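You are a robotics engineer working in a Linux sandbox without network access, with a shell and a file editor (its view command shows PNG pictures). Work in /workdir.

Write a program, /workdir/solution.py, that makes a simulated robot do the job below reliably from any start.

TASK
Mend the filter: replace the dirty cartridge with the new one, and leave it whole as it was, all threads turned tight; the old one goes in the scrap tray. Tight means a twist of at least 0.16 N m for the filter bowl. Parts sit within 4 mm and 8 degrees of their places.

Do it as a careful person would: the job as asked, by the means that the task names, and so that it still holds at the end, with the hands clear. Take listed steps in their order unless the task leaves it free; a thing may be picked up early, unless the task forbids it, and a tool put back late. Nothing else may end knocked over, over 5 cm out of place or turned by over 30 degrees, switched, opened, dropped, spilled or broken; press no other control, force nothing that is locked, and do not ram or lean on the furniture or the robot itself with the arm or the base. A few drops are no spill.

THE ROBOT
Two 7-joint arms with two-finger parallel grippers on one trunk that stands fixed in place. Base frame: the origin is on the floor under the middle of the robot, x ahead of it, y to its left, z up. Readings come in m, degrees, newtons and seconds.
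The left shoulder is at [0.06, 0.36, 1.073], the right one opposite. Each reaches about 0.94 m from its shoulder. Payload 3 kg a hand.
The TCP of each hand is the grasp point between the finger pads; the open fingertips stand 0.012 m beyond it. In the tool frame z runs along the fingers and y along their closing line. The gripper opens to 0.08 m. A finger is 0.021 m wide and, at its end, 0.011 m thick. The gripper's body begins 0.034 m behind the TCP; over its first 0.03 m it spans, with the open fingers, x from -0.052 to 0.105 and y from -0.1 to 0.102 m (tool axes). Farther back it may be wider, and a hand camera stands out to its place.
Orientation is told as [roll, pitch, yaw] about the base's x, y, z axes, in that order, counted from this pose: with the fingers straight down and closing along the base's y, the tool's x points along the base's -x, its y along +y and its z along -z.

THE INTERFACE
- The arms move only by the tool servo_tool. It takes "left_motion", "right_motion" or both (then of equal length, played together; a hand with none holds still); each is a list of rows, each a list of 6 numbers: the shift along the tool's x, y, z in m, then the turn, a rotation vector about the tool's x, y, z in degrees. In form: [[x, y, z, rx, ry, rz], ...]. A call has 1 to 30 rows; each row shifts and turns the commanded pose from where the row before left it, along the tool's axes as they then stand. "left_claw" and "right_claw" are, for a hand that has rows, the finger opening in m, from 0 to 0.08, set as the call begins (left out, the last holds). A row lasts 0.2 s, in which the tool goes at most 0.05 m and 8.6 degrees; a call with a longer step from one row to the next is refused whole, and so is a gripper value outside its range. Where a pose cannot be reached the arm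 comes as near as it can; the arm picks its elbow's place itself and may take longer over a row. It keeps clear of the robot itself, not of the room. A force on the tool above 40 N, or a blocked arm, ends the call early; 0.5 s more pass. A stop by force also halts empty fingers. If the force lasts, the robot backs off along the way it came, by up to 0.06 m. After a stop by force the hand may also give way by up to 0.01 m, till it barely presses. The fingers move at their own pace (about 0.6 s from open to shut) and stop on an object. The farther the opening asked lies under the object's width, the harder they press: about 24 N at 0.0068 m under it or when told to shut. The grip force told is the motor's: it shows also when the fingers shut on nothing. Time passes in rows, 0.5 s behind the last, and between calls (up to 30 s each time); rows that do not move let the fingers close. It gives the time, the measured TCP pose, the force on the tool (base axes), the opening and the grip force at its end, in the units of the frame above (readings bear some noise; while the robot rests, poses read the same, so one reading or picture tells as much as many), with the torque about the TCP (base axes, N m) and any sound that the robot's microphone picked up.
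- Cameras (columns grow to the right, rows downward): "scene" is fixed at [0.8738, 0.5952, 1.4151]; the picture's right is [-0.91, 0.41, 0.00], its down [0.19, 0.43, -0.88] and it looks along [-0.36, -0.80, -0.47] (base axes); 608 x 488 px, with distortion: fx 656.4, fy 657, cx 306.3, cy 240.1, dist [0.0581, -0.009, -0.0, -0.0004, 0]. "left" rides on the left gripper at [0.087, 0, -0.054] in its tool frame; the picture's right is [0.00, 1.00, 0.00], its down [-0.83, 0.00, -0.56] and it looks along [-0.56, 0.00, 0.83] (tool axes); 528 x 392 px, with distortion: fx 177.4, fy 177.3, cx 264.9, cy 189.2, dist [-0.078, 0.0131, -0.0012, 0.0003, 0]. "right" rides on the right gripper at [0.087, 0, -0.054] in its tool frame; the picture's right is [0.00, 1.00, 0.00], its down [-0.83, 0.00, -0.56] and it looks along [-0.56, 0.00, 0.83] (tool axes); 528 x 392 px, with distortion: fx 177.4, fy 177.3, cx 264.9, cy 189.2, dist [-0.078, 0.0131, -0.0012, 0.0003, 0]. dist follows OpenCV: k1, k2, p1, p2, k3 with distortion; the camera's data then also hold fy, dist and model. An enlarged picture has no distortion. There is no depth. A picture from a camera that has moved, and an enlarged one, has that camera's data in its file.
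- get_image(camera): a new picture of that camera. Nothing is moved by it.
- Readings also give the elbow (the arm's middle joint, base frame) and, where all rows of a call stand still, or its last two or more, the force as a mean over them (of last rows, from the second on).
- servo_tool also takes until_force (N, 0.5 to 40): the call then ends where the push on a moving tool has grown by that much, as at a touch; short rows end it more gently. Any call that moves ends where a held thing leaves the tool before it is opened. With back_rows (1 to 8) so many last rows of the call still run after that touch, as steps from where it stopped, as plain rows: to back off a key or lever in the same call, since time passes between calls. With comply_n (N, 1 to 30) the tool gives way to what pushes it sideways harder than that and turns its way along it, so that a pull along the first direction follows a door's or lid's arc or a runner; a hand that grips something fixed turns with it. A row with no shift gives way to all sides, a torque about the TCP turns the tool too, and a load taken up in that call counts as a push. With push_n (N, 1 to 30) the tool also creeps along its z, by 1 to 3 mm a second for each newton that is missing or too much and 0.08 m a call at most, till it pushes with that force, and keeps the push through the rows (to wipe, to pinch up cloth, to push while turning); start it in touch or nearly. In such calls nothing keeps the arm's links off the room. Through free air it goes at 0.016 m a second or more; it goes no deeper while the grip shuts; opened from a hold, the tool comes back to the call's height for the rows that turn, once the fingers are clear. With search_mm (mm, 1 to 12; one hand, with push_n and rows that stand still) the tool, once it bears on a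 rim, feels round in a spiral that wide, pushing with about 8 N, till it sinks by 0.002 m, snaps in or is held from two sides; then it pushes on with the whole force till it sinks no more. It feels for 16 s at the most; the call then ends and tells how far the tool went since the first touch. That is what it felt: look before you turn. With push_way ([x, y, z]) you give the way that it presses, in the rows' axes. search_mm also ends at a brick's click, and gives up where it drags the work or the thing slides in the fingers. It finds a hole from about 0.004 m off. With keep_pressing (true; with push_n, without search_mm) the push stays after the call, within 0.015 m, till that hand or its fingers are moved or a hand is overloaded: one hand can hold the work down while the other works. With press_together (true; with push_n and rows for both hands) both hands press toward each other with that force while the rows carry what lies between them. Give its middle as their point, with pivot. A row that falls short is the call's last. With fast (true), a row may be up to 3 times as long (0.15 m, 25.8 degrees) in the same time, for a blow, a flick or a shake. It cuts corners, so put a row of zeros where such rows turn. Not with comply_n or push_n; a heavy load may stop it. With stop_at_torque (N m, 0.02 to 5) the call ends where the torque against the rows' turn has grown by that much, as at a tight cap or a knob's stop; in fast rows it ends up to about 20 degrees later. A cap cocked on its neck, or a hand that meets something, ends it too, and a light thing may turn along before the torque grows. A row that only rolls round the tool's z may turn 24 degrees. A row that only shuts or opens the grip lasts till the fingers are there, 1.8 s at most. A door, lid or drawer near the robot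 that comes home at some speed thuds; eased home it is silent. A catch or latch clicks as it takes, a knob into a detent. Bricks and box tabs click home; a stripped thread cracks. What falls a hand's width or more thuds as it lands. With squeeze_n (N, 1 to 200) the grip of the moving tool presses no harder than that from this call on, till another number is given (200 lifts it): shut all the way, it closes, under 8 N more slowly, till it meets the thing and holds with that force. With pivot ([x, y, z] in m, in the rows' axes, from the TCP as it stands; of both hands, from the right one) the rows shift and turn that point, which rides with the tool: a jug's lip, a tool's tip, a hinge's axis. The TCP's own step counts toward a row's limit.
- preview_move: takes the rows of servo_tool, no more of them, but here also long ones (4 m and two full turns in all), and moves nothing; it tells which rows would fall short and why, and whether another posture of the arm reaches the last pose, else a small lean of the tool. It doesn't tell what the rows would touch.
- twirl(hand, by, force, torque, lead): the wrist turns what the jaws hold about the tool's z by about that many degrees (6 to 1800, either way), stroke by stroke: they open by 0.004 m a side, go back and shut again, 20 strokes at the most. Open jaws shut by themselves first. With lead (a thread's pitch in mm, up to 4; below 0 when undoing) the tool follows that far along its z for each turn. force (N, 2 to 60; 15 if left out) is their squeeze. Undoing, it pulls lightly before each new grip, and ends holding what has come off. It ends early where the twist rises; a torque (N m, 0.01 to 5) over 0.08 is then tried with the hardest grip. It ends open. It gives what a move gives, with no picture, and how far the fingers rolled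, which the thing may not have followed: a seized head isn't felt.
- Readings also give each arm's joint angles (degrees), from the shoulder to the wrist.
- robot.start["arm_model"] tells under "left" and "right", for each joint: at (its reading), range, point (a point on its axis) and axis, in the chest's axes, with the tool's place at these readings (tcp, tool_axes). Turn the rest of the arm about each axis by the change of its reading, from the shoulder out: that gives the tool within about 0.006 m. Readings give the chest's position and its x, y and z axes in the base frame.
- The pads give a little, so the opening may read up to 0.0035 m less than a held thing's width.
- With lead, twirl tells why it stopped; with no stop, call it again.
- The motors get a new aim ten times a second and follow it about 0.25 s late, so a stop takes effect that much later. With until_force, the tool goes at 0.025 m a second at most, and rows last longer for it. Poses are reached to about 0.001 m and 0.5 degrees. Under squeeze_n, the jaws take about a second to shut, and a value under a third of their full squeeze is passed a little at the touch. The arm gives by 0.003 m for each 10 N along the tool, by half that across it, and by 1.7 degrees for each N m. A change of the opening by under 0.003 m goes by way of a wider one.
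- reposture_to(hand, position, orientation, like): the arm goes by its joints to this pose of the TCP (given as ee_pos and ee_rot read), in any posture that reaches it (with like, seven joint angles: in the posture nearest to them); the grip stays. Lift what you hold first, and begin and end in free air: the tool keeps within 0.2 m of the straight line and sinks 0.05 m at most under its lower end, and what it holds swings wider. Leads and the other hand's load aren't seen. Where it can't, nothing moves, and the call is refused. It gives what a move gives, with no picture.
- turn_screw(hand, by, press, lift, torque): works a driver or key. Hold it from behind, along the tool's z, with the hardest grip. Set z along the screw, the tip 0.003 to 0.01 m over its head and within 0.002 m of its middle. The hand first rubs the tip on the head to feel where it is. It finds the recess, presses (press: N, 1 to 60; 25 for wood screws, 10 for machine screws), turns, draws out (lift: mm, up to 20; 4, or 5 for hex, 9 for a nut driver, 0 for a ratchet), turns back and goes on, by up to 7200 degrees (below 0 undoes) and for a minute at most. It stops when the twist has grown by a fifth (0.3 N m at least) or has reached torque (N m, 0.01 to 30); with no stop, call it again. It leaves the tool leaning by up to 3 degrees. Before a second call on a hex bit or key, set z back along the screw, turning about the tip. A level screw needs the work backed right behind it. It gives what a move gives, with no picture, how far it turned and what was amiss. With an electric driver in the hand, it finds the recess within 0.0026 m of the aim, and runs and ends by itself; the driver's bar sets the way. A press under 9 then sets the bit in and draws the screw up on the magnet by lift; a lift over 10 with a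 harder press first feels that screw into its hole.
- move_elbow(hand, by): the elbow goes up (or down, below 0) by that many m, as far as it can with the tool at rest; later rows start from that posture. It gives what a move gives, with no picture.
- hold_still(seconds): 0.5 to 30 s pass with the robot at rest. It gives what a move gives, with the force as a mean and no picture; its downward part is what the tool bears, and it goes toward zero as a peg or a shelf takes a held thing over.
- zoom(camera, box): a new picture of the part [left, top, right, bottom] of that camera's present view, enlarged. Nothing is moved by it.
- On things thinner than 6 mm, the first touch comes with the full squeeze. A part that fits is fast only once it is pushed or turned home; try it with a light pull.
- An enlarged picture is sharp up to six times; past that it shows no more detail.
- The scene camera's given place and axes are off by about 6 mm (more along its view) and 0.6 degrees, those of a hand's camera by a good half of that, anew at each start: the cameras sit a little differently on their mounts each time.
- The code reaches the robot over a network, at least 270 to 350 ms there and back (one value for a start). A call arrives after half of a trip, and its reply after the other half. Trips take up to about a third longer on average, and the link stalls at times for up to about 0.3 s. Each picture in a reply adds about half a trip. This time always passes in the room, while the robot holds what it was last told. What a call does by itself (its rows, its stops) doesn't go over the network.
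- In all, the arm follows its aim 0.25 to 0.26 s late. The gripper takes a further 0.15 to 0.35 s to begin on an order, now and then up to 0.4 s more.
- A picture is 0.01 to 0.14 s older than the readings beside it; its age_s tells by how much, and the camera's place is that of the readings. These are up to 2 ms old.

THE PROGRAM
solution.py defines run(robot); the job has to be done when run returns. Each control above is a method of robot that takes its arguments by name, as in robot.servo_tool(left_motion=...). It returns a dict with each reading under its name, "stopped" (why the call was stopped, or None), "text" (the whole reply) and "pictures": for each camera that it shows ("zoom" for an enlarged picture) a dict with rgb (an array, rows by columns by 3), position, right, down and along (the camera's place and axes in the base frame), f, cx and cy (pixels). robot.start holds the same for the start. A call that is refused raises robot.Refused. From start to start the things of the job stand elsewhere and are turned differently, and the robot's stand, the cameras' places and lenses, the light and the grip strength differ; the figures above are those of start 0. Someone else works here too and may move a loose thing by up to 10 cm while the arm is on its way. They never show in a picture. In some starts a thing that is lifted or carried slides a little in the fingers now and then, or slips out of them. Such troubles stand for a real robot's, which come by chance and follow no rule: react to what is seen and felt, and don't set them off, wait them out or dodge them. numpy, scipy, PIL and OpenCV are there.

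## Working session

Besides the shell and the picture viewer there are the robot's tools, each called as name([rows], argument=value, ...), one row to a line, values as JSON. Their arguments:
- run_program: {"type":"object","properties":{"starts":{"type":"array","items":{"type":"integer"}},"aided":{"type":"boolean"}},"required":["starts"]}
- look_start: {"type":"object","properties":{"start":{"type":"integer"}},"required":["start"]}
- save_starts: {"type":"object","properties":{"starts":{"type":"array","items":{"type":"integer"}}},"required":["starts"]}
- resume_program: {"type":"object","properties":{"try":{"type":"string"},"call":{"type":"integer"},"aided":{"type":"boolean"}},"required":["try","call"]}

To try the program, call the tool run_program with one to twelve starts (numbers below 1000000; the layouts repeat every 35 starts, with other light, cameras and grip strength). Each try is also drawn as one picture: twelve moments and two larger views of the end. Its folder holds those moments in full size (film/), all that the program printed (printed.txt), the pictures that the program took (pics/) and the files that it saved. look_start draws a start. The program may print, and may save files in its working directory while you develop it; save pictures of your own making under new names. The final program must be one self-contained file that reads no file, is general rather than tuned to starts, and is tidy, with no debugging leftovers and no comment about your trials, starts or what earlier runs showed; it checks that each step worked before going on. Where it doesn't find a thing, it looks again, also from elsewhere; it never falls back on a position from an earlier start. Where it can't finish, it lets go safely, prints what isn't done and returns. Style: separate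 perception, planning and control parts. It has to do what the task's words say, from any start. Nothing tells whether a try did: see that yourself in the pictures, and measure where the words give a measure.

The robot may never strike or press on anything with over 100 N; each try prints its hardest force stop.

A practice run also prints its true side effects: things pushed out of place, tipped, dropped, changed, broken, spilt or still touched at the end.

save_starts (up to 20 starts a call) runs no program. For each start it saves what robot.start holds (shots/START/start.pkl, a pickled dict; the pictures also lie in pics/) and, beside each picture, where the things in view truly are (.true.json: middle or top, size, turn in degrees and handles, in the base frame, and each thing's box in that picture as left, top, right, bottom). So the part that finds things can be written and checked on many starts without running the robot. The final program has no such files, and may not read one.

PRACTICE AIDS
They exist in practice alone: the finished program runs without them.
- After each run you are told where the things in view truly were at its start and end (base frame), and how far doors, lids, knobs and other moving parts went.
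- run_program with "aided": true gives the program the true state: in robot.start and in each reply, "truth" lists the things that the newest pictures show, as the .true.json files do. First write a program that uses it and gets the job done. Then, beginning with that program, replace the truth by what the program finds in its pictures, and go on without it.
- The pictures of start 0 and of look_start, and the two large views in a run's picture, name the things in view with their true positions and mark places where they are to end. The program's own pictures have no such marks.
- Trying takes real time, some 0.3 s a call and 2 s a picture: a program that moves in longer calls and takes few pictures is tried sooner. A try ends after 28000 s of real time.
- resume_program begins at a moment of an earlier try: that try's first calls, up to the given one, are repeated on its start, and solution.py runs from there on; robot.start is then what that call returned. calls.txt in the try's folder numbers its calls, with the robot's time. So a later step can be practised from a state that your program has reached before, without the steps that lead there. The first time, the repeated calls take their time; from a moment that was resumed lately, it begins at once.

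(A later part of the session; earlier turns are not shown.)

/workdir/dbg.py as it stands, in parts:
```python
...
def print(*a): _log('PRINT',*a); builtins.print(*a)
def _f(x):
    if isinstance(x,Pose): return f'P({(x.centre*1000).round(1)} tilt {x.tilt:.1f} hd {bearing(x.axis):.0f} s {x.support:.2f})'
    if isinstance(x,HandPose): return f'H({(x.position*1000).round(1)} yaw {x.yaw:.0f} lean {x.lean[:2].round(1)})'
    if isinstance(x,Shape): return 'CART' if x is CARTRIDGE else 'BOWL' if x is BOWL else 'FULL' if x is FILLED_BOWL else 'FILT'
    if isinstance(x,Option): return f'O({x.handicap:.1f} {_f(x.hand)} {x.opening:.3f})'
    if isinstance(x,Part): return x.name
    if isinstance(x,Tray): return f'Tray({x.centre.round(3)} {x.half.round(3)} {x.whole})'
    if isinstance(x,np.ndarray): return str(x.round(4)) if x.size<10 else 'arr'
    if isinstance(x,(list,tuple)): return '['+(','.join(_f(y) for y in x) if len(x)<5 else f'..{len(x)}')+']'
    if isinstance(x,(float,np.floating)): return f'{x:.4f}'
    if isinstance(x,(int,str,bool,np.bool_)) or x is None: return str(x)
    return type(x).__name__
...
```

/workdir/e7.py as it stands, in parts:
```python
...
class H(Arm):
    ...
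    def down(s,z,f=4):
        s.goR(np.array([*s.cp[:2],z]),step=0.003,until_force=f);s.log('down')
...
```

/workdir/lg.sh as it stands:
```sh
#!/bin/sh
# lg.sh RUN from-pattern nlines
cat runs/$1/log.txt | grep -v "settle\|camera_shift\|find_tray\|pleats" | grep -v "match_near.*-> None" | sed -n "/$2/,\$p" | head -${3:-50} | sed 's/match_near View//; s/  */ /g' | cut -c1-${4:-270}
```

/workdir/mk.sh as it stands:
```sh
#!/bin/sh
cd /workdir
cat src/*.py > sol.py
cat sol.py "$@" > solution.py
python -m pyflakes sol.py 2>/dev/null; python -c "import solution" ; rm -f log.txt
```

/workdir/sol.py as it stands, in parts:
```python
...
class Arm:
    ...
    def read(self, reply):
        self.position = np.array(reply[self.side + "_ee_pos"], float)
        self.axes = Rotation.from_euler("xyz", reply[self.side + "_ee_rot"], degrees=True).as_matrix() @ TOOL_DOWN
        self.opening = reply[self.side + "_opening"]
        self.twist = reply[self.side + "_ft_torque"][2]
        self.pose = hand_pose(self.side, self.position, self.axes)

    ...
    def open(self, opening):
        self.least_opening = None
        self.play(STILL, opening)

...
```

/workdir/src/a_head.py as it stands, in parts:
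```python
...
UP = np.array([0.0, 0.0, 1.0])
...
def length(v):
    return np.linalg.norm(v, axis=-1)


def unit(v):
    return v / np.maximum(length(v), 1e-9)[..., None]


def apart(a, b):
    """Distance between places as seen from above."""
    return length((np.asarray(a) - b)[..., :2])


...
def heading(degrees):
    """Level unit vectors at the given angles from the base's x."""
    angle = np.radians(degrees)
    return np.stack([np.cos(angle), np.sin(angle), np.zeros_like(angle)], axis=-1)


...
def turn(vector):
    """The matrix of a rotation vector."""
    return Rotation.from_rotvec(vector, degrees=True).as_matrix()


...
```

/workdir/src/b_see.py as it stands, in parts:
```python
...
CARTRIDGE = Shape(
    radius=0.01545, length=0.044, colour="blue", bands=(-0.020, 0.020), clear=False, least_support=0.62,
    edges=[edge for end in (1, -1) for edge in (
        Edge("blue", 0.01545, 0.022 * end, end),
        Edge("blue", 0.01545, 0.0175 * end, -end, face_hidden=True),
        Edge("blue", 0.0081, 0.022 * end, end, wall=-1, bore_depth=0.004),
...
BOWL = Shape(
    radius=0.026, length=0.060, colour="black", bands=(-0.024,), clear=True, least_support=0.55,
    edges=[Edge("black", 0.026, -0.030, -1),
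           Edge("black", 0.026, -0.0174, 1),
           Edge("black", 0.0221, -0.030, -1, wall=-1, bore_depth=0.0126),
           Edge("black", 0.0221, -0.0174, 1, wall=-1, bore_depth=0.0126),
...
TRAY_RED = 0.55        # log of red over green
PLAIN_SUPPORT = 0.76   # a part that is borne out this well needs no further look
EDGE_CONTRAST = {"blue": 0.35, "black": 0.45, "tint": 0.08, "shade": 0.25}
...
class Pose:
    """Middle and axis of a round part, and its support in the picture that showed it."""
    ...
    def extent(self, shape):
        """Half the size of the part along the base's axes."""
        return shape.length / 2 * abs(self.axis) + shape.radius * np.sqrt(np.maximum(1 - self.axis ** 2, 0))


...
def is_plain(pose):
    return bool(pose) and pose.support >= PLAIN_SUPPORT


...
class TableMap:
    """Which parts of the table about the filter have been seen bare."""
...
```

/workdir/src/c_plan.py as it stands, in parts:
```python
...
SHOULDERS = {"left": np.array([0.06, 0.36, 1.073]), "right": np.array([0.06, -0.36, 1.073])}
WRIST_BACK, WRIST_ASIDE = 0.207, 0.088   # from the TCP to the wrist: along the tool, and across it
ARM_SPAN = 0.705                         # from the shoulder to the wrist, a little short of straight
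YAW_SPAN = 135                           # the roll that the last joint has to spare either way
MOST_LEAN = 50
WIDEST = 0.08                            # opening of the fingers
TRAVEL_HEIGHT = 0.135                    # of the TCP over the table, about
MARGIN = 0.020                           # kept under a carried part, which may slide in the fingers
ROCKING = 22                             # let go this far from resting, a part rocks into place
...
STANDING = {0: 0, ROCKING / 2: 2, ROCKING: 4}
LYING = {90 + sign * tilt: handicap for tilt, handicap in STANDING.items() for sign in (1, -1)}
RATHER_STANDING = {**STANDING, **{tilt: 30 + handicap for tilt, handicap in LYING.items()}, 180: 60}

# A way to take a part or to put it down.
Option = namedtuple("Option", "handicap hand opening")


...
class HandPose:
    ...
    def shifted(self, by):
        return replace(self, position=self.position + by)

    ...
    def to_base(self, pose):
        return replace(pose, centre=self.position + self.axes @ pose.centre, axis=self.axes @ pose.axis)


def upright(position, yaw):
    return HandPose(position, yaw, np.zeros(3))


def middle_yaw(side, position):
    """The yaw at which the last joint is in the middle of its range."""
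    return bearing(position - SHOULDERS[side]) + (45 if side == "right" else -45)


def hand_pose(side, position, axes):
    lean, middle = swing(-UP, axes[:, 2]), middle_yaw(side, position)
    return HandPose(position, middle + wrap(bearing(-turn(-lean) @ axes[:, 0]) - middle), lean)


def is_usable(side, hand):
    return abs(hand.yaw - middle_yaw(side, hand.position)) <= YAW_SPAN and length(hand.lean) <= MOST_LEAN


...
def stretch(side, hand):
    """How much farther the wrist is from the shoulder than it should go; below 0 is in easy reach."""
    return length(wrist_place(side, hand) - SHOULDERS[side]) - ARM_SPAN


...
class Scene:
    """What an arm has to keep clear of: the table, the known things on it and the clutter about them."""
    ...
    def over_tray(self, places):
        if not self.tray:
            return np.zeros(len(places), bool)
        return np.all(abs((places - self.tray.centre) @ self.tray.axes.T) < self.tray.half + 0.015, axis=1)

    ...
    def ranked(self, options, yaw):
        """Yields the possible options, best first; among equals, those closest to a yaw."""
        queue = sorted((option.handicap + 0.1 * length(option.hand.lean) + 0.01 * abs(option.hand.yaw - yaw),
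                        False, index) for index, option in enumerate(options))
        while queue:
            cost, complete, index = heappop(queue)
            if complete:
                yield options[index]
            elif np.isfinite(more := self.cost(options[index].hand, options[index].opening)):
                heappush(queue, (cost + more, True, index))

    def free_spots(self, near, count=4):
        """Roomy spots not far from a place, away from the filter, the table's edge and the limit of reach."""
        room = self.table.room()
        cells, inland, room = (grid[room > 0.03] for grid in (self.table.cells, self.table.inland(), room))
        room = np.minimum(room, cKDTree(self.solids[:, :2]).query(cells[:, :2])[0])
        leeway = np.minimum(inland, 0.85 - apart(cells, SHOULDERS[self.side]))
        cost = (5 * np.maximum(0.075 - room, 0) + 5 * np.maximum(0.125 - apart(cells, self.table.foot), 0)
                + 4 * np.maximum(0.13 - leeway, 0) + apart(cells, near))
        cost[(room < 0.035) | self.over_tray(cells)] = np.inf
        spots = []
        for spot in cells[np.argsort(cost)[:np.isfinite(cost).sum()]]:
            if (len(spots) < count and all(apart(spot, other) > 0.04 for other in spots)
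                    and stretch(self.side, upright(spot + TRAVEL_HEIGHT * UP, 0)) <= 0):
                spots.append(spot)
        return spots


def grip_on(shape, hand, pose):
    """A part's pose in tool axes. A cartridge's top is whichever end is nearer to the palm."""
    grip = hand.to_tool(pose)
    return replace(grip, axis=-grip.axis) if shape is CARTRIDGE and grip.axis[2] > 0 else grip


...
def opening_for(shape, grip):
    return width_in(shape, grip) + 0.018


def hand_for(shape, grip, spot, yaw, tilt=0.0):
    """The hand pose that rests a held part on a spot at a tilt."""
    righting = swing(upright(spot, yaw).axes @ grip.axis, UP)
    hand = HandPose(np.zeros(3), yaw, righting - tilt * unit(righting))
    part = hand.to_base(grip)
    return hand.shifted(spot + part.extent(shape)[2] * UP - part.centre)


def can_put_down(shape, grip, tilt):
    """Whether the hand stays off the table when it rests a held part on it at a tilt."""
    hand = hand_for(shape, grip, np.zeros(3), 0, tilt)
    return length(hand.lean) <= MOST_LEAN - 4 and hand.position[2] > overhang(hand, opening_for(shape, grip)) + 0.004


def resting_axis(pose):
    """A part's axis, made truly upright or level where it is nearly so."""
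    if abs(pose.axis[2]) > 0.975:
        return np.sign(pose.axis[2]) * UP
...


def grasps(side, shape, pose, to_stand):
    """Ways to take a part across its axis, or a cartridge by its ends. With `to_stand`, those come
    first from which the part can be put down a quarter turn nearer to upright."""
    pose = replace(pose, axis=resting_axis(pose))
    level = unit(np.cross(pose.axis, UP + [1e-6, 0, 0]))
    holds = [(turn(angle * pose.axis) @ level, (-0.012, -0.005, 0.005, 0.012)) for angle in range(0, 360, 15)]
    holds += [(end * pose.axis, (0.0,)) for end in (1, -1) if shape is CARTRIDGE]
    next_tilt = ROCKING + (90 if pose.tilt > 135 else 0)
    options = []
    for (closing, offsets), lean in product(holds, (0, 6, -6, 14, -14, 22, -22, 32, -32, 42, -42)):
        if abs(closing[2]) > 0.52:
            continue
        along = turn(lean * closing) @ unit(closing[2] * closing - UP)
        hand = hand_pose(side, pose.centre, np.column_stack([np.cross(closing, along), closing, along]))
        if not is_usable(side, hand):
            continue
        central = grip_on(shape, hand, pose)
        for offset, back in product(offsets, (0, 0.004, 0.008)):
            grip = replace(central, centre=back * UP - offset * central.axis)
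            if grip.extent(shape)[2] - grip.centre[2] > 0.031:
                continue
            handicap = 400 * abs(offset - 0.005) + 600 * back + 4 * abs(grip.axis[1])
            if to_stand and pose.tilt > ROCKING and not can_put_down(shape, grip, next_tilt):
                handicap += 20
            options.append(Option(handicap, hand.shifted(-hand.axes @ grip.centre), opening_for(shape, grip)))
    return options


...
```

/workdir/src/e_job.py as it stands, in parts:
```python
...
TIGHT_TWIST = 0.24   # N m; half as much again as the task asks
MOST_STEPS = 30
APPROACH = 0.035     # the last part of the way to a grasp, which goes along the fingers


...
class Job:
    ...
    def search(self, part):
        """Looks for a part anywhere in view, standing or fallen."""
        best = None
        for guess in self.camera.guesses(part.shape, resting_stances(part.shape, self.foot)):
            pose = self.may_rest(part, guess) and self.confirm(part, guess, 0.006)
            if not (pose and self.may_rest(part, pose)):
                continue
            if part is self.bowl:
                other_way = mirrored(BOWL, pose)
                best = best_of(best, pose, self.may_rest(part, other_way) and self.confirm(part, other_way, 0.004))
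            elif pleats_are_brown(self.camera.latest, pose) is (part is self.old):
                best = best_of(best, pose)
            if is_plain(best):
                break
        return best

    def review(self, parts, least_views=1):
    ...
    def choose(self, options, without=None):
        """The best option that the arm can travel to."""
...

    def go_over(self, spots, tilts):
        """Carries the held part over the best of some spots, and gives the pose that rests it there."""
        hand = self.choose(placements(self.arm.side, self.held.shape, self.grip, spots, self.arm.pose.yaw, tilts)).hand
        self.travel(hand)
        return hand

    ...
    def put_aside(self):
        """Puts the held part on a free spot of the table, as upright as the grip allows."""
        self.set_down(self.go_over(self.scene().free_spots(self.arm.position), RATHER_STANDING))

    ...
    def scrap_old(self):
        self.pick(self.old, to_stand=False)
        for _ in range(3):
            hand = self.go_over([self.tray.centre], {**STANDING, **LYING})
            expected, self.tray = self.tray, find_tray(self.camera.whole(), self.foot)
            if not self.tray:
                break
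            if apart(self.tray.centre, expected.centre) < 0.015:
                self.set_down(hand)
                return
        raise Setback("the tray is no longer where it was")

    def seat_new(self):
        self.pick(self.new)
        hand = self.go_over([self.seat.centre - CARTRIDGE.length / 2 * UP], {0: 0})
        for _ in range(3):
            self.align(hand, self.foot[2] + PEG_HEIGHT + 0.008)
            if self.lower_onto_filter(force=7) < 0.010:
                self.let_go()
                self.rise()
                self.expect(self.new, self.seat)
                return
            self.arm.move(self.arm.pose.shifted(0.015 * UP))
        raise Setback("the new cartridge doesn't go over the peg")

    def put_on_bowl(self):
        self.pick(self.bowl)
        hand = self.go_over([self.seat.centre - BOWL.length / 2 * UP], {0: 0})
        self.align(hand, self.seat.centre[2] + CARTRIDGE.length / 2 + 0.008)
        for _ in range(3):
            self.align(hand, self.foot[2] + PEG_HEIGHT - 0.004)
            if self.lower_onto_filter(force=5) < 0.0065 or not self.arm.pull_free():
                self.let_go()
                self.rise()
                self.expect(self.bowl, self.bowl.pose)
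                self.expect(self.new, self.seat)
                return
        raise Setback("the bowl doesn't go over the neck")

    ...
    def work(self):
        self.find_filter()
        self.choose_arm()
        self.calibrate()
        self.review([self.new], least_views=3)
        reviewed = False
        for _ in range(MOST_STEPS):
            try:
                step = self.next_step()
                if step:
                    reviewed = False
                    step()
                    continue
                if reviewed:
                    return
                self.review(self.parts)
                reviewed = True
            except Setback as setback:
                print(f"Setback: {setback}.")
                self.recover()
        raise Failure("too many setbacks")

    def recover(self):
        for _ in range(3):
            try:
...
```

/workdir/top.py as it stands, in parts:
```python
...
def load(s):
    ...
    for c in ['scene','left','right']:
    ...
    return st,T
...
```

```bash
cd /workdir && ./lg.sh 021_start23 "met something" 40 200| grep -v "CART P"; grep "free_spots\|choose" runs/021_start23/log.txt | head -3 | cut -c1-200; grep "free_spots\|choose" runs/021_start27/log.txt | head -2 | cut -c1-200; grep -c . runs/021_start23/log.txt; grep -h "met something" -B1 runs/01[4-9]*/log.txt runs/021*/log.txt | grep feel | wc -l
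```

```text
[124 241] PRINT Setback: the hand met something on its way down.
[124 241] >> make_safe filter[802 67 880]t0y-26 dirty [561 -19 876]t0y-90 cartri[691 -15 910]t0y-22
[127 244] >> review [bowl,dirty cartridge,new cartridge] filter[802 67 880]t0y-26 dirty [561 -19 876]t0y-90 cartri[691 -15 910]t0y-22
[149 246] search bowl -> None 
[155 318] BOWL P([801.1 68.9 880.1] tilt 0.0 hd 0 s 0.77) [0.006 0.006 0.006] -> P([802.3 68.1 879.2] tilt 0.2 hd -51 s 0.84) filter[802 67 880]t0y-26 dirty [561 -19 876]t0y-90 cartri[691 -15 910]t0y-
[155 318] search bowl -> P([802.3 68.1 879.2] tilt 0.2 hd -51 s 0.84) 
[155 318] >> put_on_bowl filter[802 67 880]t0y-26 dirty [561 -19 876]t0y-90 cartri[691 -15 910]t0y-22
[156 318] choose [..1113] -> O(0.0 H([802.3 68.1 884.2] yaw 30 lean [ 3. -5.2]) 0.070) 
[158 328] BOWL P([802.3 68.1 879.2] tilt 0.2 hd -51 s 0.84) [0.016 0.016 0.016] -> P([802.1 66.7 880.2] tilt 0.4 hd 47 s 0.94) filter[802 67 880]t0y-26 dirty [561 -19 876]t0y-90 cartri[691 -15 910]t0y
[160 336] feel [H([798.9 64.9 920. ] yaw 30 lean [ 3. -5.2]),H([802.1 66.7 885.2] yaw 30 lean [ 3. -5.2])] -> False H([801.4 67.4 885.9] yaw 30 lean [ 3. -5.1]) op 0.0702
[161 336] BOWL P([802.1 66.7 880.2] tilt 0.4 hd 47 s 0.94) [0.008 0.008 0.008] -> P([802.3 67.6 880.5] tilt 0.5 hd 46 s 0.94) filter[802 67 880]t0y-26 dirty [561 -19 876]t0y-90 cartri[691 -15 910]t0y-
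[166 344] close_on 0.0520 -> None H([802.6 66.9 885.5] yaw 30 lean [ 2.7 -5. ]) op 0.0496
[167 346] feel [H([802.6 66.9 893.5] yaw 30 lean [ 2.7 -5. ])] 6 0.0020 -> False H([802.7 66.7 893.4] yaw 30 lean [ 2.7 -5. ]) op 0.0496
[167 346] pull_free -> True H([802.7 66.7 893.4] yaw 30 lean [ 2.7 -5. ]) op 0.0496
[170 348] BOWL P([801.3 65.7 970.8] tilt 0.4 hd 47 s 0.94) [0.006 0.006 0.016] -> P([802.3 66.7 980.8] tilt 0.4 hd 29 s 0.89) filter[802 66 981]t0y-26 dirty [561 -19 876]t0y-90 cartri[691 -15 910]t0y-
[171 348] choose [..18] -> O(0.0 H([689.5 -15.8 915.3] yaw 30 lean [ 2.8 -5.4]) 0.070) 
[173 353] DROP bowl H([750.4 28.6 996.1] yaw 30 lean [-29.7 4.4]) 0.4575965553877541
[174 355] TEXT servo_tool ['heard: thud']
[175 357] PRINT Setback: dropped on purpose.
[175 357] >> make_safe filter[751 -43 876]t92y-28 dirty [561 -19 876]t0y-90 cartri[691 -15 910]t0y-22
[177 359] >> review [bowl,dirty cartridge,new cartridge] filter[751 -43 876]t92y-28 dirty [561 -19 876]t0y-90 cartri[691 -15 910]t0y-22
[195 361] FULL P([694.1 -27.1 899.7] tilt 135.0 hd -0 s 0.60) [0.006 0.006 0.006] -> P([688.6 -26.1 911.5] tilt 134.6 hd -1 s 0.62) filter[751 -43 876]t92y-28 dirty [561 -19 876]t0y-90 cartri[691 -15 
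[200 361] search bowl -> P([688.6 -26.1 911.5] tilt 134.6 hd -1 s 0.62) 
[208 446] BOWL P([750.1 -42.1 876.1] tilt 90.0 hd 75 s 0.76) [0.006 0.006 0.006] -> P([751.8 -43.5 873.6] tilt 91.4 hd 71 s 0.91) filter[751 -43 876]t92y-28 dirty [561 -19 876]t0y-90 cartri[691 -15 91
[209 446] BOWL P([736.4 -88.9 874.8] tilt 88.6 hd -109 s 0.00) [0.004 0.004 0.004] -> P([735.5 -86.8 877.3] tilt 88.2 hd -109 s 0.77) filter[751 -43 876]t92y-28 dirty [561 -19 876]t0y-90 cartri[691 -1
[209 446] search bowl -> P([751.8 -43.5 873.6] tilt 91.4 hd 71 s 0.91) 
[209 446] >> move_aside bowl filter[751 -43 876]t92y-28 dirty [561 -19 876]t0y-90 cartri[691 -15 910]t0y-22
[210 446] choose [..386] -> O(7.6 H([757.1 -28.1 880.3] yaw -109 lean [-30.3 10.3]) 0.070) 
[212 472] BOWL P([751.8 -43.5 873.6] tilt 91.4 hd 71 s 0.91) [0.016 0.016 0.016] -> P([750.8 -42.3 876.8] tilt 91.7 hd 71 s 0.91) filter[751 -43 876]t92y-28 dirty [561 -19 876]t0y-90 cartri[691 -15 91
[215 481] feel [H([762. -9.4 913.3] yaw -109 lean [-30.3 10.3]),H([756. -26.9 883.6] yaw -109 lean [-30.3 10.3])] -> True H([757.9 -19.7 895.8] yaw -109 lean [-30.4 10.6]) op 0.0701
[215 481] PRINT Setback: the hand met something on its way down.
[215 481] >> make_safe filter[751 -43 876]t92y-28 dirty [561 -19 876]t0y-90 cartri[689 -16 910]t0y-22
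[218 484] >> review [bowl,dirty cartridge,new cartridge] filter[751 -43 876]t92y-28 dirty [561 -19 876]t0y-90 cartri[689 -16 910]t0y-11
[221 489] BOWL P([750.8 -42.3 876.8] tilt 91.7 hd 71 s 0.91) [0.014 0.014 0.014] -> P([748.2 -41.9 876.4] tilt 92.0 hd 71 s 0.88) filter[751 -43 876]t92y-28 dirty [561 -19 876]t0y-90 cartri[689 -16 91
[59 133]    free_spots [ 0.6909 -0.0165  0.9877] -> [[0.7381 0.1169 0.8501],[0.7541 0.1569 0.8501],[0.7661 0.0849 0.8501],[0.5821 0.1049 0.8501]]  
[60 133]    choose [..216] -> O(0.0 H([737.9 116.1 884.1] yaw 62 lean [0.4 0.1]) 0.070)  
[68 146]    choose [..1962] -> O(0.0 H([690.1 -15.1 915.1] yaw 45 lean [0. 0.]) 0.049)  
[62 145]    free_spots [ 0.69   -0.1151  0.9869] -> [[ 0.6254 -0.0067  0.8499],[0.6734 0.0093 0.8499],[ 0.6054 -0.0427  0.8499],[ 0.8014 -0.1707  0.8499]]  
[63 145]    choose [..216] -> O(1.5 H([ 801.6 -170.   884.7] yaw 189 lean [ 0.  -0.4]) 0.070)  
467
58
```

View /workdir/runs/021_start23/film.png

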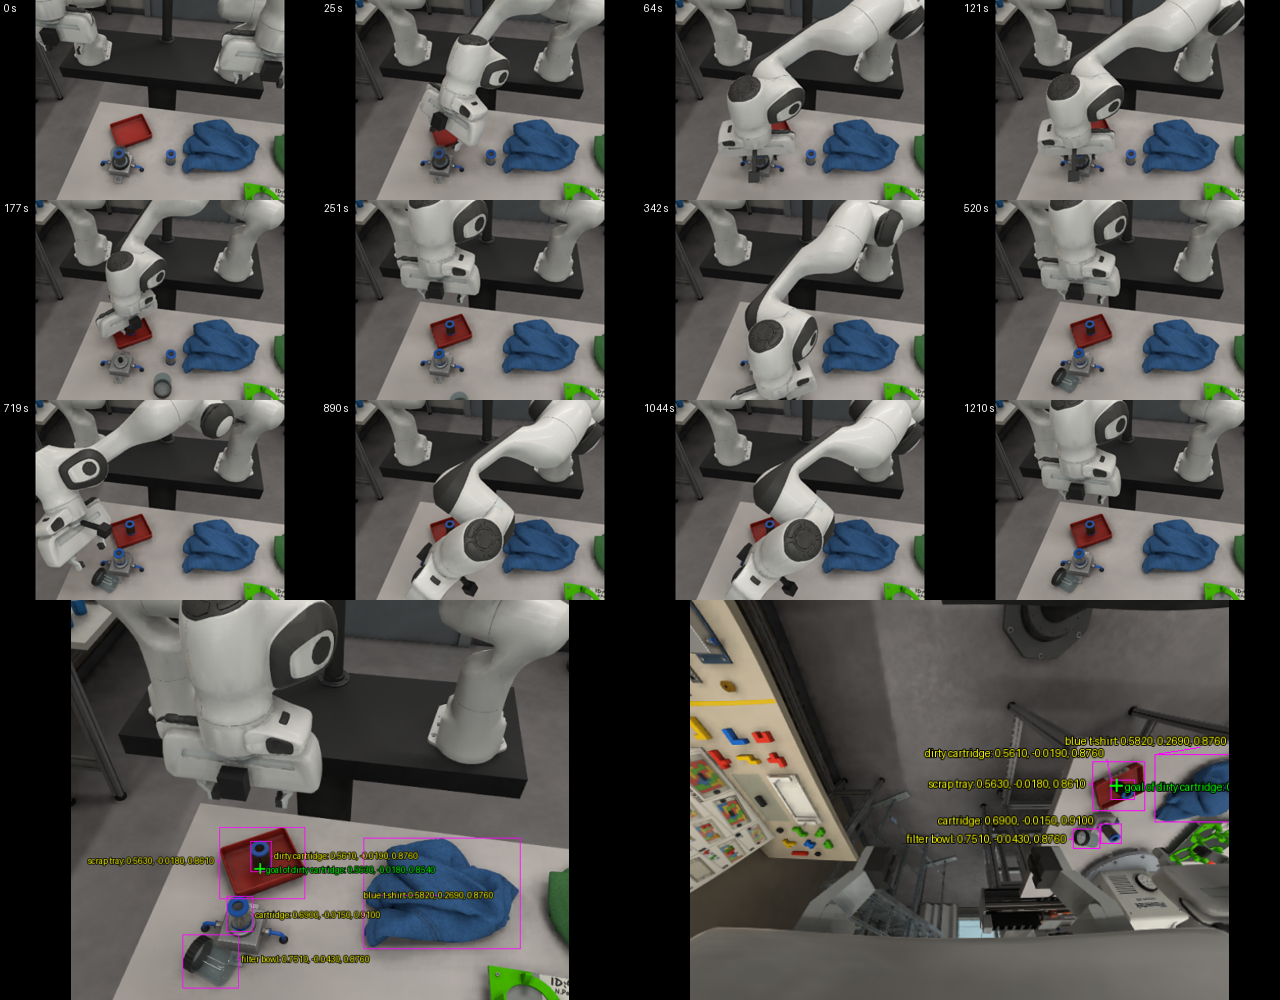

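```bash
cd /workdir && python - <<'E'
def sub(f,a,b,n=1):
    s=open(f).read();assert s.count(a)==n,(f,a,s.count(a));open(f,'w').write(s.replace(a,b))
A='src/a_head.py';B='src/b_see.py';C='src/c_plan.py';J='src/e_job.py'
sub(C,'''# A way to take a part or to put it down.
Option = namedtuple("Option", "handicap hand opening")
''','''# A way to take a part or to put it down. Of its `sequels`, which are hand poses, one has to follow.
Option = namedtuple("Option", "handicap hand opening sequels", defaults=((),))
Spot = namedtuple("Spot", "place handicap", defaults=(0,))
''')
sub(C,'''            if complete:
                yield options[index]
            elif np.isfinite(more := self.cost(options[index].hand, options[index].opening)):
                heappush(queue, (cost + more, True, index))
''','''            option = options[index]
            if complete:
                yield option
            elif np.isfinite(more := self.cost(option.hand, option.opening)):
                later = min((min(self.cost(hand, option.opening), 25) for hand in option.sequels), default=0)
                heappush(queue, (cost + more + later, True, index))
''')
sub(C,'''        leeway = np.minimum(inland, 0.85 - apart(cells, SHOULDERS[self.side]))
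        cost = (5 * np.maximum(0.075 - room, 0) + 5 * np.maximum(0.125 - apart(cells, self.table.foot), 0)
                + 4 * np.maximum(0.13 - leeway, 0) + apart(cells, near))
        cost[(room < 0.035) | self.over_tray(cells)] = np.inf
        spots = []
        for spot in cells[np.argsort(cost)[:np.isfinite(cost).sum()]]:
            if (len(spots) < count and all(apart(spot, other) > 0.04 for other in spots)
                    and stretch(self.side, upright(spot + TRAVEL_HEIGHT * UP, 0)) <= 0):
                spots.append(spot)
        return spots
''','''        distance = apart(cells, SHOULDERS[self.side])
        cost = (150 * np.maximum(0.075 - room, 0) + 150 * np.maximum(0.125 - apart(cells, self.table.foot), 0)
                + 240 * np.maximum(0.14 - inland, 0) + 90 * np.maximum(distance - 0.72, 0) + 30 * apart(cells, near))
        cost[(room < 0.035) | (distance > WRIST_ASIDE + ARM_SPAN - 0.01) | self.over_tray(cells)] = np.inf
        spots = []
        while len(spots) < count and np.isfinite(cost).any():
            spots.append(Spot(cells[cost.argmin()], cost.min()))
            cost[apart(cells, spots[-1].place) < 0.04] = np.inf
        return spots
''')
sub(C,'def free_spots(self, near, count=4)','def free_spots(self, near, count=5)')
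s=open(C).read();i=s.index('def grasps(')
s=s[:i]+'''def hand_along(side, position, closing, along):
    return hand_pose(side, position, np.column_stack([np.cross(closing, along), closing, along]))


def holds(shape, axis):
    """Yields closing lines on a part, each with how far toward its top and how far short of its axis
    the TCP may lie. Taken by its ends, the open bowl has to be held at its rim."""
    level = unit(np.cross(axis, UP + [1e-6, 0, 0]))
    for angle in range(0, 360, 15):
        yield turn(angle * axis) @ level, (-0.012, -0.005, 0.005, 0.012), (0, 0.004, 0.008)
    for end in (1, -1):
        yield end * axis, (0,), (0.016, 0.020) if shape is BOWL else (0, 0.004, 0.008)


def grasps(side, shape, pose, to_stand):
    """Ways to take a part. With `to_stand`, those come first from which it can be put down a quarter
    turn nearer to upright."""
    pose = replace(pose, axis=resting_axis(pose))
    next_tilt = ROCKING + (90 if pose.tilt > 135 else 0)
    options = []
    for (closing, offsets, backs), lean in product(holds(shape, pose.axis), (0, 6, -6, 14, -14, 22, -22, 32, -32, 42, -42)):
        if abs(closing[2]) > 0.52:
            continue
        hand = hand_along(side, pose.centre, closing, turn(lean * closing) @ unit(closing[2] * closing - UP))
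        if not is_usable(side, hand):
            continue
        central = grip_on(shape, hand, pose)
        for offset, back in product(offsets, backs):
            grip = replace(central, centre=back * UP - offset * central.axis)
            if grip.extent(shape)[2] - grip.centre[2] > 0.031:
                continue
            handicap = 400 * abs(offset - 0.005) + 600 * (back - backs[0]) + 4 * abs(grip.axis[1])
            if to_stand and pose.tilt > ROCKING and not can_put_down(shape, grip, next_tilt):
                handicap += 20
            options.append(Option(handicap, hand.shifted(-hand.axes @ grip.centre), opening_for(shape, grip)))
    return options


def righting_grasps(side, shape, place, axis):
    """The plainest ways to take a part that lies on a place so that it can then be stood up."""
    level = unit(axis * [1, 1, 0])
    hands = [hand_along(side, place + (shape.radius + 0.005) * UP + 0.008 * top, way * np.cross(top, UP),
                        unit(-UP - 0.6 * top))
             for top in ((level, -level) if shape is CARTRIDGE else (level,)) for way in (1, -1)]
    return [hand for hand in hands if is_usable(side, hand)]


def placements(side, shape, grip, spots, first_yaw, tilts, to_stand):
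    """Ways to put a held part down. With `to_stand`, a part left lying needs room to be taken again."""
    options = []
    for spot, yaw, tilt in product(spots, first_yaw + np.arange(-270, 271, 15), tilts):
        if abs(yaw - middle_yaw(side, spot.place)) <= YAW_SPAN:
            hand = hand_for(shape, grip, spot.place, yaw, tilt)
            if length(hand.lean) <= MOST_LEAN:
                again = to_stand and tilt in LYING
                sequels = righting_grasps(side, shape, spot.place, hand.axes @ grip.axis) if again else ()
                options.append(Option(tilts[tilt] + spot.handicap, hand, opening_for(shape, grip), sequels))
    return options


'''
s=s.replace('''product(holds(shape, pose.axis), (0, 6, -6, 14, -14, 22, -22, 32, -32, 42, -42)):''','product(holds(shape, pose.axis), GRASP_LEANS):')
s=s.replace('MOST_LEAN = 50\n','MOST_LEAN = 50\nGRASP_LEANS = (0, 6, -6, 14, -14, 22, -22, 32, -32, 42, -42)\n')
s=s.replace('RATHER_STANDING = {**STANDING, **{tilt: 30 + handicap for tilt, handicap in LYING.items()}, 180: 60}','RATHER_STANDING = {**STANDING, **{tilt: 30 + handicap for tilt, handicap in LYING.items()}, 180: 90}')
open(C,'w').write(s)
sub(J,'''    def go_over(self, spots, tilts):
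        """Carries the held part over the best of some spots, and gives the pose that rests it there."""
        hand = self.choose(placements(self.arm.side, self.held.shape, self.grip, spots, self.arm.pose.yaw, tilts)).hand
''','''    def go_over(self, spots, tilts, to_stand=False):
        """Carries the held part over the best of some spots, and gives the pose that rests it there."""
        options = placements(self.arm.side, self.held.shape, self.grip, spots, self.arm.pose.yaw, tilts, to_stand)
        hand = self.choose(options).hand
''')
sub(J,'free_spots(self.arm.position), RATHER_STANDING))','free_spots(self.arm.position), RATHER_STANDING, to_stand=True))')
sub(J,'self.go_over([self.tray.centre],','self.go_over([Spot(self.tray.centre)],')
sub(J,'self.go_over([self.seat.centre - CARTRIDGE.length / 2 * UP],','self.go_over([Spot(self.seat.centre - CARTRIDGE.length / 2 * UP)],')
sub(J,'self.go_over([self.seat.centre - BOWL.length / 2 * UP],','self.go_over([Spot(self.seat.centre - BOWL.length / 2 * UP)],')
sub(J,'''            if is_plain(best):
                break
        return best
''','''            if is_plain(best):
                break
        return best if best and best.support >= FAIR_SUPPORT else None
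''')
sub(B,'''PLAIN_SUPPORT = 0.76''','''FAIR_SUPPORT = 0.70    # needed to believe in a part where none was expected
PLAIN_SUPPORT = 0.76''')
sub(J,'MOST_STEPS = 30\n','MOST_STEPS = 30\nMOST_SETBACKS = 12\n')
sub(J,'''        reviewed = False
        for _ in range(MOST_STEPS):
''','''        reviewed, setbacks = False, 0
        for _ in range(MOST_STEPS):
''')
sub(J,'''                print(f"Setback: {setback}.")
                self.recover()
        raise''','''                print(f"Setback: {setback}.")
                setbacks += 1
                if setbacks > MOST_SETBACKS:
                    break
                self.recover()
        raise''')
s=open('dbg.py').read()
s=s.replace("    if isinstance(x,Part)","    if isinstance(x,Spot): return f'S({x.place[:2].round(3)} {x.handicap:.1f})'\n    if isinstance(x,Part)").replace("len(x)<5","len(x)<6")
open('dbg.py','w').write(s)
E
./mk.sh; awk 'length>120' sol.py
cat > t_plan.py <<'E'
import pickle,glob,cv2,numpy as np,time,re
from sol import *
from itertools import islice
def table(d):
    t=TableMap.__new__(TableMap);t.__dict__=pickle.load(open('runs/'+d+'/table.pkl','rb'));return t
def show(o):return f'{o.handicap:.1f} {(o.hand.position*1000).round()} yaw {o.hand.yaw:.0f} lean {o.hand.lean[:2].round()} op {o.opening:.3f}'
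def best(sc,opts,yaw,n=3):
    t0=time.time();r=list(islice(sc.ranked(opts,yaw),n))
    for o in r:print('   ',show(o),'cost',round(sc.cost(o.hand,o.opening),1),[round(sc.cost(h,o.opening),1) for h in o.sequels])
    print('    t',round(time.time()-t0,1));return r
V=lambda *a:np.array(a)/1000
print('23');t=table('021_start23');sc=Scene('left',t,[(CARTRIDGE,Pose(V(690,-15,910),UP))],None,[])
p=Pose(V(751,-43,876),heading(np.array(71.)));o=best(sc,grasps('left',BOWL,p,True),0)[0]
sp=sc.free_spots(o.hand.position);print([(s.place[:2].round(2),round(s.handicap,1)) for s in sp])
best(sc,placements('left',BOWL,grip_on(BOWL,o.hand,p),sp,o.hand.yaw,RATHER_STANDING,True),o.hand.yaw)
print('25');t=table('021_start25');sc=Scene('left',t,[(CARTRIDGE,Pose(V(602,147,872),UP))],None,[])
p=Pose(V(595,107,876),heading(np.array(1.)));o=best(sc,grasps('left',BOWL,p,True),0)[0]
print('19');t=table('021_start19');sc=Scene('left',t,[(BOWL,Pose(V(636,106,880),UP))],None,[])
p=Pose(V(742,129,865),heading(np.array(1.)));o=best(sc,grasps('left',CARTRIDGE,p,True),-178)[0]
sp=sc.free_spots(o.hand.position);print([(s.place[:2].round(2),round(s.handicap,1)) for s in sp])
o2=best(sc,placements('left',CARTRIDGE,grip_on(CARTRIDGE,o.hand,p),sp,o.hand.yaw,RATHER_STANDING,True),o.hand.yaw)[0]
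p=o2.hand.to_base(grip_on(CARTRIDGE,o.hand,p));best(sc,grasps('left',CARTRIDGE,p,True),o2.hand.yaw)
for d,side,new in (('021_start27','right',V(540,-2,872)),('021_start13','right',V(578,-105,872)),('021_start21','left',V(659,105,872))):
    print(d);t=table(d);sc=Scene(side,t,[(CARTRIDGE,Pose(new,UP))],None,[]);sp=sc.free_spots(t.foot);print([((s.place-t.foot)[:2].round(2),round(s.handicap,1)) for s in sp])
    best(sc,placements(side,BOWL,Pose(0.005*UP,-UP),sp,middle_yaw(side,t.foot)+92,RATHER_STANDING,True),middle_yaw(side,t.foot)+92,1)
E
python t_plan.py
```

```text
23
    28.4 [749. -42. 896.] yaw -199 lean [-2. -6.] op 0.078 cost 44.1 []
    26.0 [749. -42. 892.] yaw -199 lean [-2. -6.] op 0.078 cost 47.3 []
    7.6 [756. -28. 883.] yaw -109 lean [-30.  10.] op 0.070 cost 68.1 []
    t 0.3
[(array([0.74, 0.12]), np.float64(4.8)), (array([0.63, 0.1 ]), np.float64(7.0)), (array([0.77, 0.08]), np.float64(7.3)), (array([0.7 , 0.11]), np.float64(7.7)), (array([0.59, 0.1 ]), np.float64(10.1))]
    34.8 [738. 117. 896.] yaw -199 lean [ 0. -0.] op 0.078 cost 0.0 [np.float64(1.5)]
    34.8 [738. 117. 896.] yaw -184 lean [ 0. -0.] op 0.078 cost 0.0 [np.float64(1.6)]
    34.8 [738. 117. 896.] yaw -109 lean [0. 0.] op 0.078 cost 0.6 [np.float64(1.7), np.float64(0.5)]
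    t 0.1
25
    26.0 [595. 105. 892.] yaw -89 lean [6. 0.] op 0.078 cost 0.2 []
    26.0 [595. 103. 892.] yaw -89 lean [14.  0.] op 0.078 cost 0.4 []
    28.4 [595. 107. 896.] yaw -89 lean [0. 0.] op 0.078 cost 0.0 []
    t 0.5
19
    20.0 [737. 129. 865.] yaw -179 lean [0. 0.] op 0.049 cost 0.5 []
    22.4 [737. 129. 869.] yaw -179 lean [0. 0.] op 0.049 cost 0.5 []
    22.8 [730. 129. 865.] yaw -179 lean [0. 0.] op 0.049 cost 0.5 []
    t 0.2
[(array([0.74, 0.12]), np.float64(0.3)), (array([0.77, 0.09]), np.float64(4.8)), (array([0.7 , 0.13]), np.float64(6.3)), (array([0.73, 0.16]), np.float64(8.1)), (array([0.71, 0.09]), np.float64(9.5))]
    32.3 [735. 117. 871.] yaw -134 lean [-8.  8.] op 0.049 cost 3.1 [inf, np.float64(76.8), inf, np.float64(1.5)]
    34.3 [735. 118. 875.] yaw -134 lean [-16.  15.] op 0.049 cost 1.9 [inf, np.float64(76.8), inf, np.float64(1.5)]
    34.3 [736. 117. 875.] yaw -119 lean [-19.  11.] op 0.049 cost 1.8 [inf, np.float64(81.3), inf, np.float64(1.5)]
    t 1.1
    20.0 [742. 124. 869.] yaw -134 lean [-10.  10.] op 0.049 cost 1.9 []
    20.0 [742. 124. 869.] yaw -134 lean [-16.  15.] op 0.049 cost 2.1 []
    20.0 [742. 124. 869.] yaw 46 lean [-10.  10.] op 0.049 cost 1.2 []
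    t 0.3
021_start27
[(array([-0.06,  0.11]), np.float64(5.0)), (array([-0.01,  0.12]), np.float64(7.0)), (array([-0.08,  0.07]), np.float64(7.7)), (array([0.03, 0.13]), np.float64(8.9)), (array([0.07, 0.11]), np.float64(9.5))]
    5.0 [629.  -7. 885.] yaw 143 lean [0. 0.] op 0.070 cost 0.8 []
    t 0.0
021_start13
[(array([0.  , 0.13]), np.float64(9.9)), (array([ 0.12, -0.  ]), np.float64(9.9)), (array([0.04, 0.12]), np.float64(10.7)), (array([0.07, 0.09]), np.float64(12.3)), (array([0.1 , 0.03]), np.float64(14.1))]
    9.9 [764. -19. 885.] yaw 153 lean [0. 0.] op 0.070 cost 0.0 []
    t 0.0
021_start21
[(array([-0.01,  0.12]), np.float64(7.0)), (array([0.03, 0.13]), np.float64(8.0)), (array([-0.1 ,  0.06]), np.float64(8.7)), (array([0.06, 0.16]), np.float64(10.0)), (array([-0.04,  0.09]), np.float64(12.6))]
    7.0 [728. 109. 885.] yaw 48 lean [0. 0.] op 0.070 cost 1.1 []
    t 0.0
```

```bash
cd /workdir && ls -la && cat mk.sh && wc -l src/*.py solution.py && cmp sol.py solution.py && echo same
```

```text
total 316
drwxr-xr-x  8 agent agent  4096 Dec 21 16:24 .
drwxr-xr-x 22 root  root   4096 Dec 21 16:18 ..
-rw-r--r--  1 agent agent    41 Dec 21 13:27 cfg.py
-rw-r--r--  1 agent agent   264 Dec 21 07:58 data.py
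-rw-r--r--  1 agent agent  4313 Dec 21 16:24 dbg.py
-rw-r--r--  1 agent agent  3533 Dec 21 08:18 dims.py
-rw-r--r--  1 agent agent  1285 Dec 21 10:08 drop.py
-rw-r--r--  1 agent agent  1115 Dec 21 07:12 e1.py
-rw-r--r--  1 agent agent   744 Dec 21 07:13 e2.py
-rw-r--r--  1 agent agent   686 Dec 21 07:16 e3.py
-rw-r--r--  1 agent agent  1198 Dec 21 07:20 e4.py
-rw-r--r--  1 agent agent  1113 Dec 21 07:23 e5.py
-rw-r--r--  1 agent agent  1221 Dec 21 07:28 e6.py
-rw-r--r--  1 agent agent  8420 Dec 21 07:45 e7.py
-rw-r--r--  1 agent agent   808 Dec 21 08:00 e8.py
-rw-r--r--  1 agent agent  1957 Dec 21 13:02 fb.py
-rw-r--r--  1 agent agent   900 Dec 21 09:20 fd.py
-rw-r--r--  1 agent agent  1643 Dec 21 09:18 fr.py
-rw-r--r--  1 agent agent  1671 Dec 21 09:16 fs.py
-rw-r--r--  1 agent agent  1298 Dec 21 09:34 fv.py
-rw-r--r--  1 agent agent   741 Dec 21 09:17 fv2.py
-rwxr-xr-x  1 agent agent   242 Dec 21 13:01 lg.sh
-rw-r--r--  1 agent agent  3210 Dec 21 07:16 lib0.py
-rwxr-xr-x  1 agent agent   157 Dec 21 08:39 mk.sh
-rw-r--r--  1 agent agent   828 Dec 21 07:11 mont.py
drwxr-xr-x  2 agent agent  4096 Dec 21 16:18 pics
drwxr-xr-x 72 agent agent  4096 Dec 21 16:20 runs
-rw-r--r--  1 agent agent 11397 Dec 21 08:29 see.py
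drwxr-xr-x 42 agent agent  4096 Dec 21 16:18 shots
-rw-r--r--  1 agent agent 67680 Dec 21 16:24 sol.py
-rw-r--r--  1 agent agent 67680 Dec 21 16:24 solution.py
drwxr-xr-x  2 agent agent  4096 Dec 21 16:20 src
drwxr-xr-x  3 agent agent  4096 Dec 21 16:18 start0
-rw-r--r--  1 agent agent   843 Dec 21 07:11 summ.py
-rw-r--r--  1 agent agent   898 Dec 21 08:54 t_creep.py
-rw-r--r--  1 agent agent  1612 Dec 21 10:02 t_fing.py
-rw-r--r--  1 agent agent   714 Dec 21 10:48 t_full.py
-rw-r--r--  1 agent agent  2170 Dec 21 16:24 t_plan.py
-rw-r--r--  1 agent agent   807 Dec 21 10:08 t_tray.py
-rw-r--r--  1 agent agent   905 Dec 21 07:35 top.py
-rw-r--r--  1 agent agent  1015 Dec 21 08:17 tv.py
drwxr-xr-x  2 agent agent  4096 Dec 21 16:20 v
#!/bin/sh
cd /workdir
cat src/*.py > sol.py
cat sol.py "$@" > solution.py
python -m pyflakes sol.py 2>/dev/null; python -c "import solution" ; rm -f log.txt
    82 src/a_head.py
   414 src/b_see.py
   337 src/c_plan.py
   101 src/d_ctl.py
   523 src/e_job.py
  1457 solution.py
  2914 total
same
```

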